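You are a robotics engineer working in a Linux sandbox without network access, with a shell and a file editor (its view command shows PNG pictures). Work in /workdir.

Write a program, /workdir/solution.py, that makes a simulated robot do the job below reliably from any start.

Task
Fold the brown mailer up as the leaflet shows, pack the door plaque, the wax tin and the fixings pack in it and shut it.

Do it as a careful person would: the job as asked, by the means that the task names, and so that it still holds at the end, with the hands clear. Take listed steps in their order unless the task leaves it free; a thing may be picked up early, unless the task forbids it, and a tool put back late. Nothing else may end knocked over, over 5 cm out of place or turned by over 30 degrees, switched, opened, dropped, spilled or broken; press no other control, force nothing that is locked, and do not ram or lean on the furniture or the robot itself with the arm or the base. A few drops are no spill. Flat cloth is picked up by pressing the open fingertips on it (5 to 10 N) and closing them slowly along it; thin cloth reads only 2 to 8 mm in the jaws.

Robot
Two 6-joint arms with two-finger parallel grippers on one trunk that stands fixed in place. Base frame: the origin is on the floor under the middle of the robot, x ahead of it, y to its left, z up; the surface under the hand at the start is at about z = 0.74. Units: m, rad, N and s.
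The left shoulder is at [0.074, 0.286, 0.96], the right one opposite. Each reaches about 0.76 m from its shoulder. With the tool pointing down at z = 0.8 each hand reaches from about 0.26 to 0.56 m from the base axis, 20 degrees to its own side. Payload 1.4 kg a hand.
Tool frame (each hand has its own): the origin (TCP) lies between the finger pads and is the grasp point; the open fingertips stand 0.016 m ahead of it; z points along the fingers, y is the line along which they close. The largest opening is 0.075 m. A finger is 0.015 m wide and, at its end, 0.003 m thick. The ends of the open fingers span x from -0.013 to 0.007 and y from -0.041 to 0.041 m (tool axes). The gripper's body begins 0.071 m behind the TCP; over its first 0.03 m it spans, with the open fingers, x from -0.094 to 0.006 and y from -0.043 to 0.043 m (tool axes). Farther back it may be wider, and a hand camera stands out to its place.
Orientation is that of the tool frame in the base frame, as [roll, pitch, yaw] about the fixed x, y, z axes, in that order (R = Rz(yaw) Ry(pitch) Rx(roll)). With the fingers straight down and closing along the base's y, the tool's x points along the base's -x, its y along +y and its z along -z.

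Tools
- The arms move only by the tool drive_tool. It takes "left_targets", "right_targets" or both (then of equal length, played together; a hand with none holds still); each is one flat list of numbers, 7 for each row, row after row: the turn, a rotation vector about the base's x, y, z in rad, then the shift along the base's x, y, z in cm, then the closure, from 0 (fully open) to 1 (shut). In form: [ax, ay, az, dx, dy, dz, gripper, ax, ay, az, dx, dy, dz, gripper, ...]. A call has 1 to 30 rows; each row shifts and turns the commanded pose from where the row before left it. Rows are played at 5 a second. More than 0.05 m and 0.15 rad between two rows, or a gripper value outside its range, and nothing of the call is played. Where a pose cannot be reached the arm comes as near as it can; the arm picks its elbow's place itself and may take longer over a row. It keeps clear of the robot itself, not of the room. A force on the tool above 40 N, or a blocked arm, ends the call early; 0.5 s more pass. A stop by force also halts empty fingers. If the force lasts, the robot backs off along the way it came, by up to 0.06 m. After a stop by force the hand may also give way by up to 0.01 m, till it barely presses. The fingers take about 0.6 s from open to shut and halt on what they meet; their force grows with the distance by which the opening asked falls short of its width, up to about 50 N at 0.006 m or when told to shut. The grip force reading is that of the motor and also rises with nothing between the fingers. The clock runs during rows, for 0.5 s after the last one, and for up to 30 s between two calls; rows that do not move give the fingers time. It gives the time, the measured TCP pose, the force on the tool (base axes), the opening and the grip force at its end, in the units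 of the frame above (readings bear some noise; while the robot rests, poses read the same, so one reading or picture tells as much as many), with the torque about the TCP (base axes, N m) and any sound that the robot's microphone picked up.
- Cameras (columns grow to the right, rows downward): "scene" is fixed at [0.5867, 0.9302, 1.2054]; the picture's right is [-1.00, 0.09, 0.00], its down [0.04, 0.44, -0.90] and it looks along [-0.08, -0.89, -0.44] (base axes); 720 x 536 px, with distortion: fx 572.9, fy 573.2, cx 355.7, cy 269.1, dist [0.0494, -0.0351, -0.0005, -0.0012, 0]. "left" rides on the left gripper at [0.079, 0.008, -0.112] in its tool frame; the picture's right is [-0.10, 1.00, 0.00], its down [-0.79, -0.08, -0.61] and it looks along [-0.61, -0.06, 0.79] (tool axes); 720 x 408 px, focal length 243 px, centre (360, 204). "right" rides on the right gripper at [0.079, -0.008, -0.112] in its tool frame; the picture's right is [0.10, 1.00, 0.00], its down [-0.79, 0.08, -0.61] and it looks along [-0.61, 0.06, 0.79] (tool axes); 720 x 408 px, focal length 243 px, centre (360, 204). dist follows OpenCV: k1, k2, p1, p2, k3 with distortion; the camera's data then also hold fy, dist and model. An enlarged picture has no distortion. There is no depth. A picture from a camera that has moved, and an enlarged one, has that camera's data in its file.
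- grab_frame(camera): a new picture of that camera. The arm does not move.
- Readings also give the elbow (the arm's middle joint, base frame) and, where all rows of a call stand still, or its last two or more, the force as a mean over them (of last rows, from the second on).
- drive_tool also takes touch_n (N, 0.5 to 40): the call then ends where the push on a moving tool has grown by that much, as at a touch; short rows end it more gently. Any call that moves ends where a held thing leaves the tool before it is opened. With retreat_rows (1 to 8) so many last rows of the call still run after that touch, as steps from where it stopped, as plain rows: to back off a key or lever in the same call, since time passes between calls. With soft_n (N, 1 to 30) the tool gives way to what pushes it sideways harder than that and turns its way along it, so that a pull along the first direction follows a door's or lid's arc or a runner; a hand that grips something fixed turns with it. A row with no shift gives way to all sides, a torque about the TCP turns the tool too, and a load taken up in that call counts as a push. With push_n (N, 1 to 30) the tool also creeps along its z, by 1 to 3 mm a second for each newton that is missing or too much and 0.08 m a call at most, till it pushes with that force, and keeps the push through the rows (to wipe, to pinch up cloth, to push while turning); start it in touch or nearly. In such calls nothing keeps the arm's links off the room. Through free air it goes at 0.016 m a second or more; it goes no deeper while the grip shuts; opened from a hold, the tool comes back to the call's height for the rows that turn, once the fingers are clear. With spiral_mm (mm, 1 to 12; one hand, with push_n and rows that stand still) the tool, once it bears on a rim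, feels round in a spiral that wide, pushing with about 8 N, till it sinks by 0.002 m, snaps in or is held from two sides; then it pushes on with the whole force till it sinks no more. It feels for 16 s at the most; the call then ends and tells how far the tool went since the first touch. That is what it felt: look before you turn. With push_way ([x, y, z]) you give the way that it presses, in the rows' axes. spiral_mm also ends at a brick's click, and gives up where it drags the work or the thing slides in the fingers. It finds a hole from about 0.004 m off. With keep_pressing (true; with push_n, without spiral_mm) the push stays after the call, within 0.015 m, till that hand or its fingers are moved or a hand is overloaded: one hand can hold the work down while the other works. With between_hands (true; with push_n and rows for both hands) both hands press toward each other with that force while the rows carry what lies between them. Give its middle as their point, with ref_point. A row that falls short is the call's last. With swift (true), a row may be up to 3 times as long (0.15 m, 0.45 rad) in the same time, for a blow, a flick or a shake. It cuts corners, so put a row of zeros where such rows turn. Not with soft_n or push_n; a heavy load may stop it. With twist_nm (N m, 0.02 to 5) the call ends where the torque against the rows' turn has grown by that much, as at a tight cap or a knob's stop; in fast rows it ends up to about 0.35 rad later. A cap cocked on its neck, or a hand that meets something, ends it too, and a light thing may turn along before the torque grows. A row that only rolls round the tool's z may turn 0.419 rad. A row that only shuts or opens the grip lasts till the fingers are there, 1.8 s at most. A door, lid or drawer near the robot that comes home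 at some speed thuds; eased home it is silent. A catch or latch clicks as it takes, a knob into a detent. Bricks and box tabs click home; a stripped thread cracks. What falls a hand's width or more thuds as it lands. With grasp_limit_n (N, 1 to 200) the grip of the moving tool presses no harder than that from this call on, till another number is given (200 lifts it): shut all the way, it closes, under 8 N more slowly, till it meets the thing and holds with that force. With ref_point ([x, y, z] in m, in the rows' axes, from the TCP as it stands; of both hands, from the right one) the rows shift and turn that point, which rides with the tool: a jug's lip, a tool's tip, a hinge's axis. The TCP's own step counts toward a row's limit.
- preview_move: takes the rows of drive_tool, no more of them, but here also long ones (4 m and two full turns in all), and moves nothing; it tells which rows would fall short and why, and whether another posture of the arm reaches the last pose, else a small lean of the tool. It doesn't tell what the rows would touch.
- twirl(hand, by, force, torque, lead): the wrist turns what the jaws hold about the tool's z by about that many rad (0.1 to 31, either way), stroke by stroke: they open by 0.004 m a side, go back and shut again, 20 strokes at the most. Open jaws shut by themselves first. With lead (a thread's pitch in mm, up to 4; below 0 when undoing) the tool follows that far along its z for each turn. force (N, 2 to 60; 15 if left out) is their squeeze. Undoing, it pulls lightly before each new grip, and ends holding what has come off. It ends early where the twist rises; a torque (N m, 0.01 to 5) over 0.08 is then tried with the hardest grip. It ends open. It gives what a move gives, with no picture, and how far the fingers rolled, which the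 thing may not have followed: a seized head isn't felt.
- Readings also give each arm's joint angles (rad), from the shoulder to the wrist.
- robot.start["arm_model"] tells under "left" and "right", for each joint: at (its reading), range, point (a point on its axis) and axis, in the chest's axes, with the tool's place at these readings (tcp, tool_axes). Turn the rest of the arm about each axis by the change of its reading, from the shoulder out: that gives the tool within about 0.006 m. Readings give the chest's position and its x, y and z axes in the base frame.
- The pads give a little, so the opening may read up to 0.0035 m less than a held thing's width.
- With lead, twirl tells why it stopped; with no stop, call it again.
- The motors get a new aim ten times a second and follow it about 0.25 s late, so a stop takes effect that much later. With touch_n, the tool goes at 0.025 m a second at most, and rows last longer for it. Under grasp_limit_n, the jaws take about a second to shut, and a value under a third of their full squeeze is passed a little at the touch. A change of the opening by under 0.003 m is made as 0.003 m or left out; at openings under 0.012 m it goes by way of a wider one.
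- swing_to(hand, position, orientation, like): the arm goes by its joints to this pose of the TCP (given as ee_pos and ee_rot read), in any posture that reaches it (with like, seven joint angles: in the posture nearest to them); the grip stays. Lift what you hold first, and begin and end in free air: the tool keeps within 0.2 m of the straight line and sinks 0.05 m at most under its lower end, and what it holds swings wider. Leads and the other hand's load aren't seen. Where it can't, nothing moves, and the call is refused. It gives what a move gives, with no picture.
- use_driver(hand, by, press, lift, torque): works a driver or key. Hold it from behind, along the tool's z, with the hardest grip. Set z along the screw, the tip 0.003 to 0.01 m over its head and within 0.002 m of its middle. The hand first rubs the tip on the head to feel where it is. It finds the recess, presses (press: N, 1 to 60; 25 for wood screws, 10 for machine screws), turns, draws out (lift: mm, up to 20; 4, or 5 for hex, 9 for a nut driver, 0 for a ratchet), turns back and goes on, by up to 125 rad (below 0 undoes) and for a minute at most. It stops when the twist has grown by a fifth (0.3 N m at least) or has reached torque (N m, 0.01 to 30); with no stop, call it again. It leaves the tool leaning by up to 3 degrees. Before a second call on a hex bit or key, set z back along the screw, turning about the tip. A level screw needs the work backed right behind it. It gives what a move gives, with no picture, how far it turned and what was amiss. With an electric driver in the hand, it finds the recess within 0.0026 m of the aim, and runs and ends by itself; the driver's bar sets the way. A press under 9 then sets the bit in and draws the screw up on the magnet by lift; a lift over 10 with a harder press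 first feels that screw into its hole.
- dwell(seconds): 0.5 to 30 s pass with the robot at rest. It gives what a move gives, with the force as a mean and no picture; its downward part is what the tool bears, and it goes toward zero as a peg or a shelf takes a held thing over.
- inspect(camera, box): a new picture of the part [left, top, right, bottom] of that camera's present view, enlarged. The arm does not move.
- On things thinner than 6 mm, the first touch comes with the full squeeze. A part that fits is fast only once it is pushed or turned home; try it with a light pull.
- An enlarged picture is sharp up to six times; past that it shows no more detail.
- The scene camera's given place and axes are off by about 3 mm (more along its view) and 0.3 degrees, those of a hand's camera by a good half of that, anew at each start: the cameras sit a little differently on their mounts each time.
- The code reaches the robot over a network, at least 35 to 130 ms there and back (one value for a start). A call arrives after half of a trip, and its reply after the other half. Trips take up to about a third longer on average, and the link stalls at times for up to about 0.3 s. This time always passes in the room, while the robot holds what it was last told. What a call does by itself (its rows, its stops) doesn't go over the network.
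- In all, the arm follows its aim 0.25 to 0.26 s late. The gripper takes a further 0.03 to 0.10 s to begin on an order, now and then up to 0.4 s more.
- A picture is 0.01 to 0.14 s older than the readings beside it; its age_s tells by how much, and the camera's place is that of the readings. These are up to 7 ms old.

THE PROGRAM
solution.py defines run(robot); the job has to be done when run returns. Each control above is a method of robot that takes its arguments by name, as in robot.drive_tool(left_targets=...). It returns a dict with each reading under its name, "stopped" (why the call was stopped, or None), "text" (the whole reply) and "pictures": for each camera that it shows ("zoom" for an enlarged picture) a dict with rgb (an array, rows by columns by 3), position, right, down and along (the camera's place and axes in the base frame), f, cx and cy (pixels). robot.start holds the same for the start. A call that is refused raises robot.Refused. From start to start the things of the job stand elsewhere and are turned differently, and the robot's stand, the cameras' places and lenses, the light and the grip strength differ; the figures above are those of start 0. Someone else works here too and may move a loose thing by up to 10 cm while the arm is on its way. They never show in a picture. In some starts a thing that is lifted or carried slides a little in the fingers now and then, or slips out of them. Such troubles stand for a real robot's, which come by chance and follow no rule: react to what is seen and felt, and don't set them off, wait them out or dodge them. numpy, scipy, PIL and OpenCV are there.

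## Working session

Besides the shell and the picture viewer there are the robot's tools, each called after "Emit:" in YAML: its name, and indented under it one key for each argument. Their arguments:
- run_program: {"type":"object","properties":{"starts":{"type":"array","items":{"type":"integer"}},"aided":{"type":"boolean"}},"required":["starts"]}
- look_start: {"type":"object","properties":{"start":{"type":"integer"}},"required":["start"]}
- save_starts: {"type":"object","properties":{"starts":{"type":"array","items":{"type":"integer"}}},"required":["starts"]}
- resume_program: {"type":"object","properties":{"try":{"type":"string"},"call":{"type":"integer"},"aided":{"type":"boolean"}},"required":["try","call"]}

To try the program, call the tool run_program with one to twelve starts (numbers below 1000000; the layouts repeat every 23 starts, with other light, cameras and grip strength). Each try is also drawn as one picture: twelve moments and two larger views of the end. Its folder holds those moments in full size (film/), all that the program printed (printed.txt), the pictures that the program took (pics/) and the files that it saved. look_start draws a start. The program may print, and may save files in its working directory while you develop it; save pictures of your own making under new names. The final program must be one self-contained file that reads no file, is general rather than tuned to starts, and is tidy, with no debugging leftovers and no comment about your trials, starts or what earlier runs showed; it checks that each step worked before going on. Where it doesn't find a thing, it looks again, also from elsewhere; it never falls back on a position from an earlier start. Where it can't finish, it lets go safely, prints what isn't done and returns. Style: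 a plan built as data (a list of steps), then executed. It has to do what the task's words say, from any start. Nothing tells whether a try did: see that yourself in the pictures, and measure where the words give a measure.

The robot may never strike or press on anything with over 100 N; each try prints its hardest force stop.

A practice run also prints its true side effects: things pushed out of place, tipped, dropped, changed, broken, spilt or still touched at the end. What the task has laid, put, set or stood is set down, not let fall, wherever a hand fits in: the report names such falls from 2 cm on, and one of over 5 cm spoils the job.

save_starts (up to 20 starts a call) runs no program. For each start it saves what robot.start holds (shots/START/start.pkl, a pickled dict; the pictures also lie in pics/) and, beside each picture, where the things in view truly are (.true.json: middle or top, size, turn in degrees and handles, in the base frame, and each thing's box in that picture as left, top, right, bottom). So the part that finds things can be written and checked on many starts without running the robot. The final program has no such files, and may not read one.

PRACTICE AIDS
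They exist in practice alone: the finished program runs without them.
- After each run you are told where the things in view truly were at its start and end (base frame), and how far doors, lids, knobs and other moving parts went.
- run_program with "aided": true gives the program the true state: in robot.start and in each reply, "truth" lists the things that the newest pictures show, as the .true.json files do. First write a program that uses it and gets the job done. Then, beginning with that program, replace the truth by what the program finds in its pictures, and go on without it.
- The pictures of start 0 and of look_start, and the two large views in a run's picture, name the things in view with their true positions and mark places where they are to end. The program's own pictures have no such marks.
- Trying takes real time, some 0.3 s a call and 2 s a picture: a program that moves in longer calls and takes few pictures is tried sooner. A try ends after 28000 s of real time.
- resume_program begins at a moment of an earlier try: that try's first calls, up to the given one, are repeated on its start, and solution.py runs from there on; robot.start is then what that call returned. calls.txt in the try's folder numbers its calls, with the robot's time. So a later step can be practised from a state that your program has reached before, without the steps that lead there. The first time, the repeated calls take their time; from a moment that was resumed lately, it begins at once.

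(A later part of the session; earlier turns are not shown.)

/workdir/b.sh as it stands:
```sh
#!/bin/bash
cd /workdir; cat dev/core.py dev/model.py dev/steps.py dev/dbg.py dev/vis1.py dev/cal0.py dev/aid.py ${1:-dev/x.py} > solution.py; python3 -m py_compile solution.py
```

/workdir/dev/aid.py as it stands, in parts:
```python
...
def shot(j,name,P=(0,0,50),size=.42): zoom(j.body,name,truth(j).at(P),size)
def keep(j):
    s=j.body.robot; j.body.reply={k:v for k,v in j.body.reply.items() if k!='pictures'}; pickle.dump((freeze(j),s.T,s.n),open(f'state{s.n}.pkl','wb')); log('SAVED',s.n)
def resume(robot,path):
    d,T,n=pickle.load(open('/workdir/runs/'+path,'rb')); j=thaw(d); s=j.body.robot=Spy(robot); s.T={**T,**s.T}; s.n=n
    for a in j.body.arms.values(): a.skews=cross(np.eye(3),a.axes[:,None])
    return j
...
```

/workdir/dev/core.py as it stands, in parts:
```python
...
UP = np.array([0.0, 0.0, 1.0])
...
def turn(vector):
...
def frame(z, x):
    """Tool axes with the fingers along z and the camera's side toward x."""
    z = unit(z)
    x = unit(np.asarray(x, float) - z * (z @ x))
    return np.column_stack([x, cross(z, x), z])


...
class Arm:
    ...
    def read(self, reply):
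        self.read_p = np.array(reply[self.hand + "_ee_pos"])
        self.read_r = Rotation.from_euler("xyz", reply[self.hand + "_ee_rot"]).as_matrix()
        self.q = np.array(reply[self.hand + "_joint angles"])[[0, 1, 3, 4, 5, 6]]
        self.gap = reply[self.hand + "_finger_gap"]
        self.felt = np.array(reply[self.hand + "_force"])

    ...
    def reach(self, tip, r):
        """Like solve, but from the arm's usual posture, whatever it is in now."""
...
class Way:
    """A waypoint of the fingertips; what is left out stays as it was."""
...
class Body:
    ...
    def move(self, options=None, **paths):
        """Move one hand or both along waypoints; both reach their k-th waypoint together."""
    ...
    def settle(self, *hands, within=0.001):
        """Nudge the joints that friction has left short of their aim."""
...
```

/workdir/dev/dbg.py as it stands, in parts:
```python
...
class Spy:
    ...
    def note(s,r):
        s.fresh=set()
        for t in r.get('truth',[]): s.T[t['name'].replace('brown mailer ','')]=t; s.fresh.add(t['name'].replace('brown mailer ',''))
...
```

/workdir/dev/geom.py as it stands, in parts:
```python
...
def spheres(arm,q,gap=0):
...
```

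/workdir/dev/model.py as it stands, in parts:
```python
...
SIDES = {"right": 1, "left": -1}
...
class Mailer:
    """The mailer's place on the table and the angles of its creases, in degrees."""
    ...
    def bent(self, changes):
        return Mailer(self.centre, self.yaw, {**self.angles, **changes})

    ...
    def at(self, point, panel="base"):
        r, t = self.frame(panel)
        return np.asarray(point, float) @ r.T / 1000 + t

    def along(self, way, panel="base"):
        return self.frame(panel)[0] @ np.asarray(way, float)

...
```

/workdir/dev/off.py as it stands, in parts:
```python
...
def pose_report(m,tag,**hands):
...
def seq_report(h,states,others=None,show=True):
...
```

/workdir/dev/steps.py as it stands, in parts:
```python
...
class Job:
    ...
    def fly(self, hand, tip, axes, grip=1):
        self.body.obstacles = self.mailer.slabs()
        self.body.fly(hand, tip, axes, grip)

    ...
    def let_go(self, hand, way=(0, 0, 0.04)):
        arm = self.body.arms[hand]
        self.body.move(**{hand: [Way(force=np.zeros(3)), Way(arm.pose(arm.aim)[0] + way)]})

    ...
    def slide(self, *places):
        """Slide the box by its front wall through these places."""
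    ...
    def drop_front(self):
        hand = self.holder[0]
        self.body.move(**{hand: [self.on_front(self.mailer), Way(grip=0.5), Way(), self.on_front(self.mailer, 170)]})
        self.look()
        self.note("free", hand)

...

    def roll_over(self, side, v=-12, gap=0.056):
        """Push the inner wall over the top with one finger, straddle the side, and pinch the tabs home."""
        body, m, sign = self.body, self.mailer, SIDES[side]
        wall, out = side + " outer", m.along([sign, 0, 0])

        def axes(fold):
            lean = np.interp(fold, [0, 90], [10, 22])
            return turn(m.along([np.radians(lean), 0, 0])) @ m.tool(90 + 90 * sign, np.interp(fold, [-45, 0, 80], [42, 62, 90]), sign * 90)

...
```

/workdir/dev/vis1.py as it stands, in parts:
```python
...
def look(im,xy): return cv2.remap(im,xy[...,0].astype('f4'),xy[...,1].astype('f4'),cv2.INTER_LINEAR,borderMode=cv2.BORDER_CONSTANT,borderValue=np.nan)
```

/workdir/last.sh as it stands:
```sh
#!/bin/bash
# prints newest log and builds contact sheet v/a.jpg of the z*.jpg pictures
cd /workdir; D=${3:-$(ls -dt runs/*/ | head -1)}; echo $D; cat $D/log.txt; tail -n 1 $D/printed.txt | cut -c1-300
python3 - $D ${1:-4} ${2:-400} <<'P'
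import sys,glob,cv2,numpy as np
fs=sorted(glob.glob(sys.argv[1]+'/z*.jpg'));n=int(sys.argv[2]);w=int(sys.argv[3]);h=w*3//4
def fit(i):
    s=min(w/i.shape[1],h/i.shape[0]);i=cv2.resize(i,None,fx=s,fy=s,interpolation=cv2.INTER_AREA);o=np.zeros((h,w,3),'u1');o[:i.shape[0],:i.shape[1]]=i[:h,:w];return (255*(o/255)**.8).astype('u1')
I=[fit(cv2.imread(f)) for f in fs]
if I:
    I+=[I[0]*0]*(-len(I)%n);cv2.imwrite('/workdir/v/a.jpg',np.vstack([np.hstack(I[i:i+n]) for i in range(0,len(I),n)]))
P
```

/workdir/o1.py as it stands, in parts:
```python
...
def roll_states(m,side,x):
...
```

```bash
cd /workdir && ./last.sh 3 500
```

```text
runs/052_start8/
#190 t457 grasp L[-45,-70,55] e[-1,2,0] F[1,-1,0] gap2.7 | front=85 back=67 RFE=76 RBE=78 LFE=92 LBE=81 | 384,312,-87.6  
#191 t459 there L[-47,-68,54] e[1,-1,0] F[1,-1,1] gap2.7 | front=87 back=66 RFE=76 RBE=78 LFE=92 LBE=81 | 383,347,-87.6  
#195 t469 under R[240,-39,9] e[0,-2,0] F[1,-1,2] L[-44,-63,103] e[-1,-1,-2] F[-1,0,-2] gap2.7 | front=66 back=66 RFE=76 RBE=78 LFE=92 LBE=81 | 388,353,-86.0 tilt21 
#197 t471 down R[239,-33,15] e[1,-1,-3] F[0,-1,-2] L[-47,-68,54] e[-1,-2,0] F[0,1,6] gap2.7 | front=87 back=66 lid=10 RFE=76 RBE=78 RO=9 RT=5 RI=4 LFE=92 LBE=81 | 382,351,-85.8  
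#199 t482 up R[114,-31,133] e[-3,-2,3] F[3,-2,0] L[-47,-68,54] e[-2,-3,0] F[1,0,9] gap2.7 | front=87 back=66 lid=10 RFE=89 RBE=86 RO=82 RT=7 RI=6 LFE=92 LBE=81 | 382,351,-86.0  
#201 t485 free R[250,-30,78] e[2,0,-5] F[-1,1,-1] | front=87 back=66 lid=10 RFE=84 RBE=79 RO=44 RT=1 RI=1 LFE=92 LBE=81 | 382,351,-86.3  
#204 t492 there L[-44,-70,54] e[-1,2,0] F[-1,-2,0] gap2.7 | front=86 back=66 lid=10 RFE=82 RBE=79 RO=42 RT=1 LFE=92 LBE=81 | 383,147,-89.5 tilt1 
#205 t495 free L[-46,-73,102] e[-2,1,-2] F[0,0,0] gap37.7 | front=78 back=66 lid=10 RFE=76 RBE=79 RO=42 RT=1 LFE=92 LBE=81 | 383,146,-89.5  
SAVED 206
#212 t508 grasp R[47,-72,57] e[-1,8,2] F[1,-1,1] gap2.7 | front=82 back=66 lid=10 RFE=77 RBE=79 RO=39 RT=1 RI=1 LFE=92 LBE=81 | 393,149,-89.7 tilt2 
#216 t518 under L[-235,-39,7] e[0,-4,-2] F[-1,1,-1] R[47,-65,100] e[-1,0,-5] F[0,0,-2] gap2.7 | front=67 back=66 RFE=76 RBE=79 RO=39 RT=1 RI=1 LFE=92 LBE=81 | 388,149,-89.5 tilt19 
#218 t520 down L[-236,-37,17] e[1,-4,-1] F[-2,1,-1] R[47,-71,52] e[2,0,-3] F[3,-1,7] gap2.7 | front=86 back=66 lid=10 RFE=82 RBE=79 RO=38 RT=1 RI=1 LFE=92 LBE=81 LO=10 LT=5 LI=5 | 385,145,-89.7  
#220 t530 up L[-114,-33,128] e[4,0,-1] F[-3,1,0] R[46,-73,52] e[2,-1,-3] F[3,-1,8] gap2.7 | front=86 back=66 RFE=82 RBE=79 RO=38 RT=1 RI=1 LFE=92 LBE=87 LO=84 LT=6 LI=6 | 386,145,-89.7  
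#222 t534 free L[-249,-32,83] e[0,2,0] F[2,-1,1] | front=86 back=66 lid=10 RFE=82 RBE=79 RO=38 RT=1 RI=1 LFE=92 LBE=81 LO=45 LT=1 LI=1 | 386,145,-89.7  
SAVED 222
#225 t540 upright L[-133,-13,110] e[3,-4,-1] F[-1,1,1] gap55.9 | front=86 back=66 RFE=82 RBE=79 RO=38 RT=1 RI=1 LFE=92 LBE=89 LO=89 LT=3 LI=3 | 386,145,-89.7  
#226 t542 40 L[-98,-17,105] e[7,-6,-2] F[-1,1,2] gap55.9 | front=86 back=66 RFE=82 RBE=79 RO=38 RT=1 RI=1 LFE=93 LBE=95 LO=90 LT=33 LI=14 | 386,145,-89.7  
#227 t544 82 L[-87,-20,80] e[-1,-8,-3] F[0,1,4] gap55.9 | front=86 back=66 RFE=82 RBE=79 RO=38 RT=1 RI=1 LFE=93 LBE=94 LO=90 LT=27 LI=64 | 386,145,-89.7  
#229 t545 50 L[-89,-20,70] e[-3,-8,20] F[-5,-8,28] gap55.6 | front=86 back=67 RFE=81 RBE=79 RO=38 RT=1 RI=1 LFE=125 LBE=94 LO=92 LT=11 LI=90 | 386,145,-89.7  
   !#230 stops so far: 1, the hardest at 46 N stopped in row 4 (left hand): the force on the tool passed its limit at 46 N (the readings are from after the stop); the commanded pose is now the measured one ['stops so far'] stopped in row 4 (left hand): the force on the tool passed its limit at 46 N (the readings are from after the stop); the commanded pose is now the measured one
<run_path>.Trouble: the move was stopped: stopped in row 4 (left hand): the force on the tool passed its limit at 46 N (the readings are from after the stop); the commanded pose is now the measured one
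```

View /workdir/v/a.jpg

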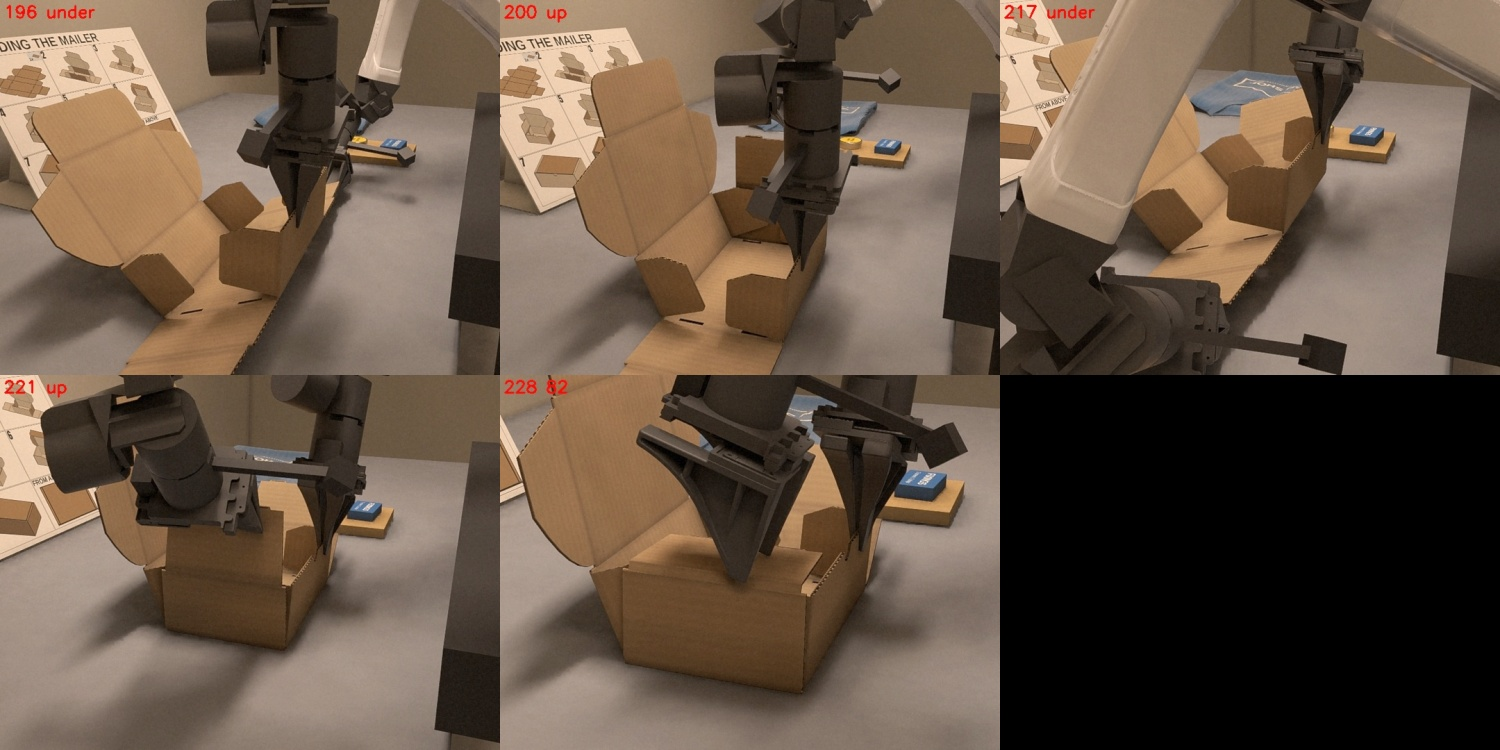

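```bash
cd /workdir
cat >> dev/steps.py <<'E'

    def take_back(self, side):
        """Take a back ear and press it down, which stands the back wall upright."""
        body, m, sign, ear = self.body, self.mailer, SIDES[side], side + " back ear"

        def stance(m, away=0.0, press=0.0):
            z = m.along([-sign * np.cos(0.68), -np.sin(0.68), 0], ear)
            return Way(m.at([sign * 143, 108, 0], ear) - z * away, frame(z, m.along([0, -1, 0], ear)), force=-UP * press, step=0.009)

        first = stance(m, 0.045)
        self.fly(side, first.tip, first.axes, 0.55)
        body.move(**{side: [stance(m)]})
        body.settle(side, within=0.003)
        body.move(**{side: [Way(grip=1)]}, options={"grasp_limit_n": 40})
        self.note("ear", side)
        self.mailer = m.bent({"back": 90, ear: 85})
        body.move(**{side: [stance(self.mailer, press=3), stance(self.mailer, press=7)]})
        self.note("pressed", side)
        return stance(self.mailer, 0.05)
E
cat > o2.py <<'E'
exec(open('o1.py').read().split("if __name__")[0])
m=Mailer((.385,.145),-90).bent(A).bent({'right outer':40})
for b in(66,90):
    k=m.bent({'back':b}); e='right back ear'; z=k.along([-np.cos(.68),-np.sin(.68),0],e); tip=k.at([143,108,0],e); R=frame(z,k.along([0,-1,0],e))
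    pose_report(k,str(b),right=(tip,R,34 if b==66 else 3,(e,)))
H=spheres(ARMS['right'],ARMS['right'].reach(tip,R)[0],3)[0]
seq_report('left',roll_states(m,'left',(55,10,80,20,90,22,-15)),H)
E
python3 o2.py; cat > dev/x.py <<'E'
def run(robot):
    j=resume(robot,'052_start8/state222.pkl'); b=j.body; b.worst=0; b.obstacles=[]
    j.drop_front(); j.take_back('right'); keep(j); j.roll_over('left'); shot(j,'end'); keep(j)
E
./b.sh
```

```text
66             | R: q[0.8,0.7,1.5,0.5,1.8,0.6] 
90             | R: q[0.9,0.6,2.0,-0.2,2.2,0.6] right_front_ear=3
    0 [-0.2  0.3  2.   0.8  0.9 -0.2] {'left inner': 12}
    1 [0.  0.2 2.1 0.6 1.2 0. ] {'left inner': 12}
    2 [0.1 0.2 2.3 0.3 1.4 0.1] {'tuck': -3, 'left front ear': 0, 'left wing': 6, 'lid': 7}
    3 [0.2 0.2 2.3 0.2 1.6 0.2] {'tuck': -12, 'left front ear': -2, 'left outer': 7, 'left top': 8}
    4 [0.2 0.3 2.4 0.1 1.7 0.2] {'tuck': -5, 'left front ear': -3, 'left outer': 1, 'left top': 2}
    5 [0.2 0.3 2.4 0.1 1.6 0.2] {'tuck': -4, 'left front ear': -3, 'left outer': 2, 'left top': 3}
```

Emit:
resume_program:
  try: "052_start8"
  call: 222
  aided: true

```text
start 8: the program ran to its end; ended at 571 s after 22 calls; force stops 0; side effects: mailer right back ear is still touched; picture: runs/053_start8/film.png
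truly, at the start (base frame, m): brown mailer middle [0.376, 0.112, 0.741], turned -59.0 degrees; door plaque middle [0.474, -0.234, 0.765], turned 93.0 degrees; brown mailer inside top [0.38, 0.114, 0.743], turned -59.0 degrees; wax tin middle [0.394, -0.234, 0.765], turned 90.0 degrees; fixings pack middle [0.314, -0.234, 0.765], turned 85.0 degrees; order board middle [0.394, -0.234, 0.748], turned 90.0 degrees; brown mailer front wall middle [0.288, 0.059, 0.741], turned to 0.0 degrees (shut 90.0, open 0.0); brown mailer right front ear middle [0.359, -0.056, 0.741], turned to -0.0 degrees (shut 90.0, open 0.0); brown mailer left front ear middle [0.22, 0.175, 0.741], turned to -0.0 degrees (shut 90.0, open 0.0); brown mailer right outer wall middle [0.451, -0.012, 0.741], turned to 0.0 degrees (shut 90.0, open 0.0); brown mailer back wall middle [0.465, 0.165, 0.741], turned to -0.0 degrees (shut 90.0, open 0.0); brown mailer left outer wall middle [0.301, 0.236, 0.741], turned to 0.0 degrees (shut 90.0, open 0.0); brown mailer right wall top middle [0.472, -0.046, 0.741], turned to 0.0 degrees (shut 90.0, open 0.0); brown mailer left wall top middle [0.281, 0.27, 0.741], turned to 0.0 degrees (shut 90.0, open 0.0); brown mailer right back ear middle [0.533, 0.049, 0.741], turned to 0.0 degrees (shut 90.0, open 0.0); brown mailer right inner wall middle [0.492, -0.08, 0.741], turned to 0.0 degrees (shut 90.0, open 0.0)
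truly, at the end (base frame, m): brown mailer middle [0.383, 0.114, 0.741], turned -84.0 degrees; door plaque middle [0.474, -0.234, 0.765], turned 93.0 degrees; brown mailer inside top [0.387, 0.114, 0.743], turned -84.0 degrees; fixings pack middle [0.314, -0.234, 0.765], turned 85.0 degrees; brown mailer right back ear middle [0.43, 0.016, 0.777], turned to 95.6 degrees (shut 90.0, open 0.0); brown mailer right outer wall middle [0.397, -0.025, 0.76], turned to 30.6 degrees (shut 90.0, open 0.0); brown mailer right front ear middle [0.349, -0.002, 0.783], turned to 76.1 degrees (shut 90.0, open 0.0); brown mailer left inner wall middle [0.367, 0.275, 0.805], turned to 91.9 degrees (shut 90.0, open 0.0); brown mailer right wall top middle [0.401, -0.059, 0.781], turned to 0.9 degrees (shut 90.0, open 0.0); brown mailer left front ear middle [0.327, 0.213, 0.783], turned to 91.9 degrees (shut 90.0, open 0.0); brown mailer left wall top middle [0.365, 0.291, 0.773], turned to 6.6 degrees (shut 90.0, open 0.0); brown mailer left lid wing middle [0.428, 0.244, 0.88], turned to -1.5 degrees (shut 90.0, open 0.0); brown mailer right lid wing middle [0.453, -0.004, 0.879], turned to 0.0 degrees (shut 90.0, open 0.0); brown mailer left outer wall middle [0.369, 0.255, 0.756], turned to 23.9 degrees (shut 90.0, open 0.0); brown mailer right inner wall middle [0.404, -0.092, 0.802], turned to 1.0 degrees (shut 90.0, open 0.0); brown mailer left back ear middle [0.409, 0.225, 0.777], turned to 83.5 degrees (shut 90.0, open 0.0)
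truly, parts that move: brown mailer front wall turns from 90 (shut) to 0 (open) degrees: 0 at the start, 0 to 87.4 on the way, 77.5 at the end; brown mailer right front ear turns from 90 (shut) to 0 (open) degrees: -0 at the start, -0 to 95 on the way, 76.1 at the end; brown mailer left front ear turns from 90 (shut) to 0 (open) degrees: -0 at the start, -0 to 92.7 on the way, 91.9 at the end; brown mailer right outer wall turns from 90 (shut) to 0 (open) degrees: 0 at the start, 0 to 82.2 on the way, 30.6 at the end; brown mailer back wall turns from 90 (shut) to 0 (open) degrees: -0 at the start, -0 to 91.2 on the way, 89.6 at the end; brown mailer left outer wall turns from 90 (shut) to 0 (open) degrees: 0 at the start, 0 to 83.5 on the way, 23.9 at the end; brown mailer right wall top turns from 90 (shut) to 0 (open) degrees: 0 at the start, 0 to 8.2 on the way, 0.9 at the end; brown mailer left wall top turns from 90 (shut) to 0 (open) degrees: 0 at the start, 0 to 19.5 on the way, 6.6 at the end
```

```bash
cd /workdir && ./last.sh 3 500
```

```text
runs/053_start8/
#223 t536 free R[46,-73,99] e[1,0,-4] F[0,1,-2] gap37.7 | front=78 back=66 RFE=76 RBE=79 RO=38 RT=1 RI=1 LFE=92 LBE=81 LO=45 LT=1 LI=1 | 386,145,-89.7  
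#228 t546 ear R[115,51,53] e[-3,0,0] F[2,-3,1] gap2.2 | back=66 lid=10 RFE=76 RBE=78 RO=39 RT=1 RI=1 LFE=92 LO=44 LT=1 LI=1 | 384,150,-89.7  
#229 t548 pressed R[111,25,40] e[-2,-6,-1] F[0,1,8] gap2.2 | front=78 back=90 lid=10 RFE=76 RBE=81 RO=19 RT=1 RI=1 LO=43 LT=1 LI=1 | 389,151,-92.4 tilt1 
SAVED 229
#232 t554 upright L[-178,-25,106] e[-22,-3,-5] F[-10,-1,2] gap55.3 | back=91 RFE=79 RBE=90 RO=29 RT=1 RI=1 LFE=92 LW=-3 LO=62 LT=6 LI=6 | 397,125,-90.3 tilt3 
#233 t556 40 L[-196,-23,100] e[-35,-12,-7] F[-15,0,4] gap54.7 | back=90 RFE=89 RBE=99 RO=29 RT=1 RI=1 LFE=92 LW=-2 LO=58 LT=10 LI=10 | 396,90,-86.6  
#234 t558 82 L[-188,-22,74] e[-38,-25,-9] F[-7,0,5] gap55.3 | back=90 RFE=95 RBE=103 RO=30 RT=1 RI=1 LFE=92 LO=29 LT=20 LI=72 | 390,83,-82.6  
#236 t559 50 L[-158,-9,42] e[-19,-19,-8] F[-1,0,2] gap55.8 | back=90 RFE=94 RBE=102 RO=30 RT=1 LFE=93 LBE=94 LO=26 LT=15 LI=138 | 385,92,-81.5  
   !#237 the left forearm leant on something, up to 8 N ['the left forearm leant on something, up to 8 N'] None
#237 t561 26 L[-154,2,24] e[-16,-5,-2] F[-4,0,3] gap55.9 | back=90 RFE=93 RBE=101 RO=30 RT=1 LFE=92 LBE=85 LO=16 LT=14 LI=154 | 386,93,-82.3  
   !#239 the left forearm leant on something, up to 5 N ['the left forearm leant on something, up to 5 N'] None
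#239 t562 32 L[-147,4,22] e[-4,-4,-2] F[0,0,2] gap32.0 | back=90 RFE=91 RBE=100 RO=30 RT=1 LFE=92 LBE=83 LO=13 LT=14 LI=154 | 385,97,-82.3  
#241 t567 shut L[-141,0,21] e[1,-4,-3] F[1,0,0] | RFE=76 RBE=97 RO=30 RT=1 RI=1 LFE=92 LBE=82 LO=9 LT=13 LI=154 | 385,108,-83.9  
#243 t570 free L[-142,-25,97] e[-3,1,-1] F[0,0,-1] gap29.9 | RFE=76 RBE=96 RO=31 RT=1 RI=1 LFE=92 LBE=84 LW=-2 LO=24 LT=7 LI=92 | 383,114,-84.2  
SAVED 244
```

View /workdir/v/a.jpg

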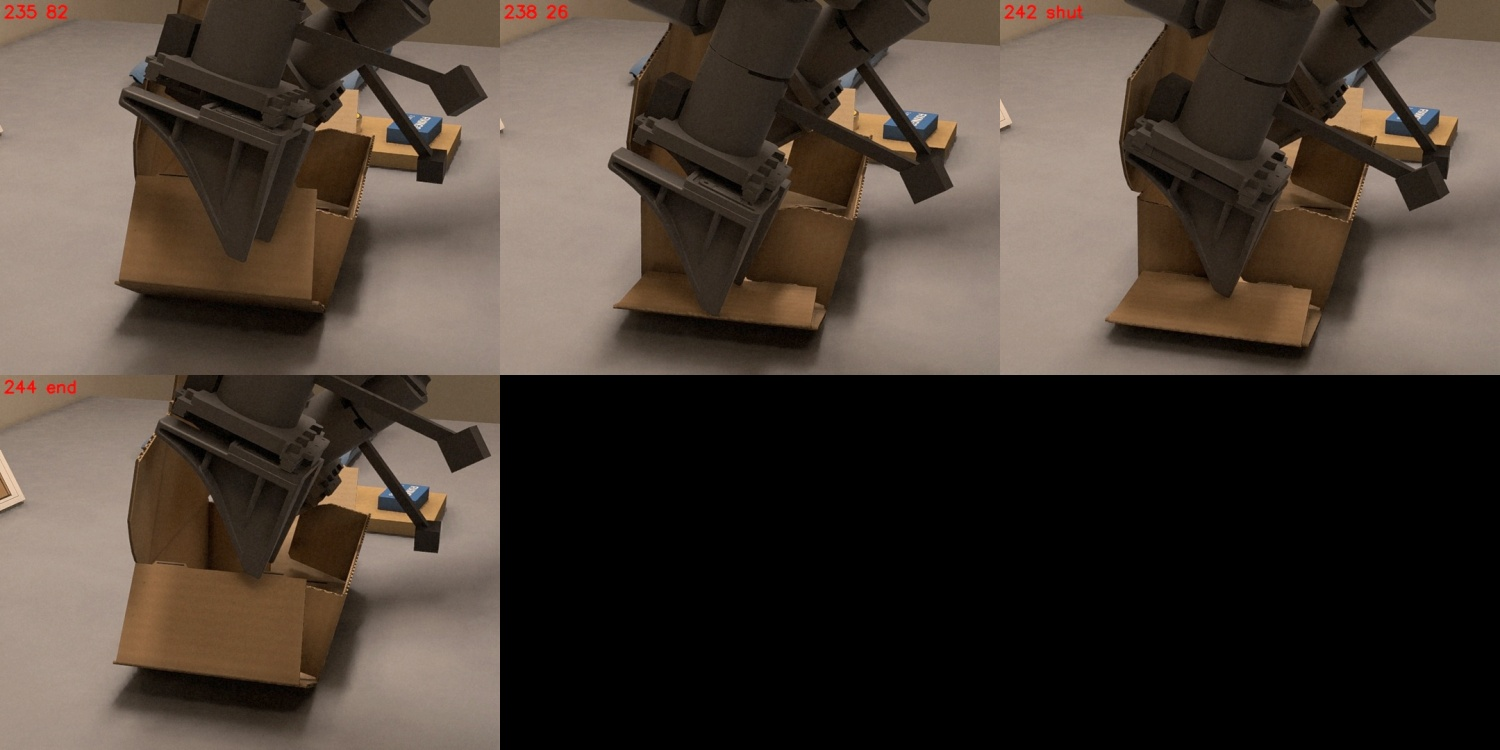

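```bash
cd /workdir && cat > o2.py <<'E'
exec(open('o1.py').read().split("if __name__")[0])
for cx in(.40,.425):
  m=Mailer((cx,.145),-90).bent(A).bent({'right outer':40})
  for b in(66,90):
    k=m.bent({'back':b}); e='right back ear'; z=k.along([-np.cos(.68),-np.sin(.68),0],e); tip=k.at([143,108,0],e); R=frame(z,k.along([0,-1,0],e))
    pose_report(k,str(b),right=(tip,R,34 if b==66 else 3,(e,)))
  H=spheres(ARMS['right'],ARMS['right'].reach(tip,R)[0],3)[0]
  st=roll_states(m,'left',(60,28,88,28,90,28,-18)); st=[(s[0].bent({'back':90}),*s[1:4],s[4]+('left front ear',)) for s in st]
  seq_report('left',st,H)
E
python3 o2.py; python3 - <<'E'
s=open('/workdir/dev/steps.py').read()
s=s.replace('''            lean = np.interp(fold, [0, 90], [10, 22])
            return turn(m.along([np.radians(lean), 0, 0])) @''','''            return turn(m.along([np.radians(28), 0, 0])) @''')
s=s.replace('def roll_over(self, side, v=-12,','def roll_over(self, side, v=-18,')
s=s.replace('''        self.mailer = m.bent({"back": 90, ear: 85})
        body.move(**{side: [stance(self.mailer, press=3), stance(self.mailer, press=7)]})''','''        self.mailer = m.bent({"back": 90, ear: 91})
        body.move(**{side: [stance(m.bent({"back": 80, ear: 91})), stance(self.mailer, press=3), stance(self.mailer, press=10)]})''')
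open('/workdir/dev/steps.py','w').write(s)
E
cat > dev/x.py <<'E'
def run(robot):
    j=resume(robot,'052_start8/state222.pkl'); b=j.body; b.worst=0; b.obstacles=[]
    j.let_go('left',(0,.03,.03)); j.slide((.42,.145,-90)); j.drop_front(); j.take_back('right'); j.look(); keep(j); j.roll_over('left'); shot(j,'end'); keep(j)
E
./b.sh
```

```text
66             | R: q[0.7,0.8,1.4,0.5,1.8,0.6] 
90             | R: q[0.9,0.7,1.9,-0.2,2.1,0.5] right_front_ear=3
    0 [-0.2  0.1  2.2  0.4  1.  -0.2] {'left inner': 12}
    1 [0.1 0.  2.3 0.3 1.3 0.1] {'left inner': 11, 'tuck': 12, 'lid': 17, 'left wing': 20}
    2 [0.2 0.1 2.4 0.2 1.6 0.2] {'left inner': 11, 'left outer': 12, 'tuck': 12, 'left top': 13}
    3 [0.2 0.2 2.4 0.  1.7 0.2] {'left front ear': 5, 'left outer': 6, 'left top': 6, 'tuck': 8}
    4 [ 0.2  0.2  2.4 -0.   1.7  0.2] {'left front ear': 0, 'left outer': 1, 'left top': 2, 'left inner': 8}
    5 [ 0.2  0.3  2.5 -0.1  1.7  0.2] {'left front ear': 0, 'left outer': 2, 'left top': 3, 'left inner': 4}
66             | R: q[0.7,0.9,1.3,0.5,1.8,0.6] 
90             | R: q[0.9,0.7,1.9,-0.2,2.1,0.5] right_front_ear=3
    0 [-0.2  0.2  2.2  0.4  1.  -0.2] {'left inner': 12}
    1 [0.1 0.1 2.2 0.3 1.3 0.1] {'left inner': 11, 'tuck': 12, 'lid': 17, 'left wing': 20}
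    2 [0.2 0.2 2.3 0.2 1.6 0.2] {'left inner': 11, 'left outer': 12, 'tuck': 12, 'left top': 13}
    3 [0.2 0.3 2.3 0.1 1.7 0.2] {'left front ear': 5, 'left outer': 6, 'left top': 6, 'tuck': 8}
    4 [ 0.2  0.3  2.3 -0.   1.7  0.2] {'left front ear': 0, 'left outer': 1, 'left top': 2, 'left inner': 8}
    5 [ 0.2  0.3  2.3 -0.   1.7  0.2] {'left front ear': 0, 'left outer': 2, 'left top': 3, 'left inner': 4}
```

Emit:
resume_program:
  try: "052_start8"
  call: 222
  aided: true

```text
start 8: the program ran to its end; ended at 579 s after 27 calls; force stops 0; side effects: mailer right back ear is still touched; mailer left inner is still touched; picture: runs/054_start8/film.png
truly, at the start (base frame, m): brown mailer middle [0.376, 0.112, 0.741], turned -59.0 degrees; door plaque middle [0.474, -0.234, 0.765], turned 93.0 degrees; brown mailer inside top [0.38, 0.114, 0.743], turned -59.0 degrees; wax tin middle [0.394, -0.234, 0.765], turned 90.0 degrees; fixings pack middle [0.314, -0.234, 0.765], turned 85.0 degrees; order board middle [0.394, -0.234, 0.748], turned 90.0 degrees; brown mailer front wall middle [0.288, 0.059, 0.741], turned to 0.0 degrees (shut 90.0, open 0.0); brown mailer right front ear middle [0.359, -0.056, 0.741], turned to -0.0 degrees (shut 90.0, open 0.0); brown mailer left front ear middle [0.22, 0.175, 0.741], turned to -0.0 degrees (shut 90.0, open 0.0); brown mailer right outer wall middle [0.451, -0.012, 0.741], turned to 0.0 degrees (shut 90.0, open 0.0); brown mailer back wall middle [0.465, 0.165, 0.741], turned to -0.0 degrees (shut 90.0, open 0.0); brown mailer left outer wall middle [0.301, 0.236, 0.741], turned to 0.0 degrees (shut 90.0, open 0.0); brown mailer right wall top middle [0.472, -0.046, 0.741], turned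 to 0.0 degrees (shut 90.0, open 0.0); brown mailer left wall top middle [0.281, 0.27, 0.741], turned to 0.0 degrees (shut 90.0, open 0.0); brown mailer right back ear middle [0.533, 0.049, 0.741], turned to 0.0 degrees (shut 90.0, open 0.0); brown mailer right inner wall middle [0.492, -0.08, 0.741], turned to 0.0 degrees (shut 90.0, open 0.0)
truly, at the end (base frame, m): brown mailer middle [0.418, 0.112, 0.741], turned -85.0 degrees; door plaque middle [0.474, -0.234, 0.765], turned 93.0 degrees; wax tin middle [0.394, -0.234, 0.765], turned 90.0 degrees; fixings pack middle [0.314, -0.234, 0.765], turned 85.0 degrees; brown mailer right back ear middle [0.462, 0.017, 0.776], turned to 101.5 degrees (shut 90.0, open 0.0); brown mailer right outer wall middle [0.43, -0.025, 0.764], turned to 38.2 degrees (shut 90.0, open 0.0); brown mailer right front ear middle [0.382, -0.004, 0.782], turned to 75.9 degrees (shut 90.0, open 0.0); brown mailer left inner wall middle [0.404, 0.267, 0.804], turned to 96.8 degrees (shut 90.0, open 0.0); brown mailer right wall top middle [0.433, -0.056, 0.789], turned to 1.0 degrees (shut 90.0, open 0.0); brown mailer left front ear middle [0.364, 0.211, 0.782], turned to 92.0 degrees (shut 90.0, open 0.0); brown mailer left wall top middle [0.402, 0.288, 0.776], turned to 8.7 degrees (shut 90.0, open 0.0); brown mailer right lid wing middle [0.48, -0.008, 0.879], turned to 0.0 degrees (shut 90.0, open 0.0); brown mailer left outer wall middle [0.405, 0.253, 0.758], turned to 26.1 degrees (shut 90.0, open 0.0); brown mailer right inner wall middle [0.436, -0.086, 0.814], turned to 1.1 degrees (shut 90.0, open 0.0); brown mailer left lid wing middle [0.458, 0.241, 0.879], turned to -1.4 degrees (shut 90.0, open 0.0); brown mailer back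 wall middle [0.483, 0.118, 0.778], turned to 92.0 degrees (shut 90.0, open 0.0)
truly, parts that move: brown mailer front wall turns from 90 (shut) to 0 (open) degrees: 0 at the start, 0 to 86.3 on the way, 77.6 at the end; brown mailer right front ear turns from 90 (shut) to 0 (open) degrees: -0 at the start, -0 to 81.6 on the way, 75.9 at the end; brown mailer left front ear turns from 90 (shut) to 0 (open) degrees: -0 at the start, -0 to 102.5 on the way, 92 at the end; brown mailer right outer wall turns from 90 (shut) to 0 (open) degrees: 0 at the start, 0 to 38.5 on the way, 38.2 at the end; brown mailer back wall turns from 90 (shut) to 0 (open) degrees: -0 at the start, -0 to 92 on the way, 92 at the end; brown mailer left outer wall turns from 90 (shut) to 0 (open) degrees: 0 at the start, 0 to 63.5 on the way, 26.1 at the end; brown mailer right wall top turns from 90 (shut) to 0 (open) degrees: 0 at the start, 0 to 1.2 on the way, 1 at the end; brown mailer left wall top turns from 90 (shut) to 0 (open) degrees: 0 at the start, 0 to 22 on the way, 8.7 at the end
```

```bash
cd /workdir && ./last.sh 2 600
```

```text
runs/054_start8/
#224 t537 there R[47,-69,54] e[2,-3,-1] F[2,-2,0] gap2.7 | front=85 back=66 lid=9 RFE=80 RBE=79 RO=38 RT=1 RI=1 LFE=92 LO=44 LT=1 LI=1 | 416,145,-90.0 tilt1 MISS 6
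#225 t540 free R[45,-69,101] e[0,0,-2] F[0,0,-1] gap37.7 | front=78 back=66 lid=9 RFE=76 RBE=79 RO=38 RT=1 RI=1 LFE=92 LO=44 LT=1 LI=1 | 416,145,-90.3  
#233 t552 ear R[115,55,59] e[-2,6,6] F[-1,0,1] gap2.2 | front=78 back=66 lid=9 RFE=76 RBE=78 RO=38 RT=1 RI=1 LFE=92 LO=44 LT=1 LI=1 | 416,150,-90.3  
#234 t555 pressed R[104,26,44] e[-5,-2,2] F[-2,0,10] gap2.2 | front=78 back=90 lid=9 RFE=76 RBE=89 RO=38 RT=1 RI=1 LFE=92 LO=43 LT=1 LI=1 | 419,150,-91.3  
SAVED 234
#237 t562 upright L[-183,-17,105] e[-18,-3,-7] F[-7,0,-1] gap55.4 | back=92 RFE=76 RBE=97 RO=38 RT=1 RI=1 LFE=92 LBE=89 LW=-3 LO=64 LT=4 LI=4 | 427,122,-89.2 tilt2 
#238 t564 40 L[-193,-20,101] e[-29,-13,-6] F[-12,-1,6] gap54.9 | back=92 lid=9 RFE=76 RBE=105 RO=38 RT=1 RI=1 LFE=92 LW=-3 LO=56 LT=12 LI=13 | 427,93,-85.5  
#239 t566 82 L[-188,-22,74] e[-36,-19,-9] F[-6,0,4] gap55.3 | back=92 RFE=76 RBE=108 RO=38 RT=1 RI=1 LFE=92 LBE=88 LW=-2 LO=29 LT=22 LI=68 | 424,86,-83.4  
#241 t568 50 L[-151,-14,43] e[-13,-12,-8] F[-2,-1,2] gap55.8 | back=92 RFE=76 RBE=104 RO=38 RT=1 RI=1 LFE=92 LBE=93 LO=25 LT=17 LI=136 | 420,100,-83.7  
#242 t569 26 L[-146,-10,22] e[-10,-8,-4] F[-1,0,2] gap55.8 | back=92 RFE=76 RBE=104 RO=38 RT=1 RI=1 LFE=102 LBE=93 LO=13 LT=16 LI=153 | 420,100,-83.6  
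#244 t570 32 L[-141,-4,23] e[0,-3,-1] F[0,-1,2] gap32.0 | back=92 RFE=76 RBE=103 RO=38 RT=1 RI=1 LFE=92 LBE=93 LO=12 LT=15 LI=153 | 419,105,-84.2  
#246 t575 shut L[-140,-2,23] e[4,-1,-1] F[1,1,1] | back=92 RFE=76 RBE=102 RO=38 RT=1 RI=1 LFE=92 LBE=91 LO=11 LT=14 LI=153 | 418,112,-84.7  
#248 t578 free L[-150,-38,93] e[-1,1,-1] F[0,1,0] gap30.1 | back=92 RFE=76 RBE=102 RO=38 RT=1 RI=1 LFE=92 LW=-1 LO=26 LT=9 LI=97 | 418,112,-85.0  
SAVED 249
```

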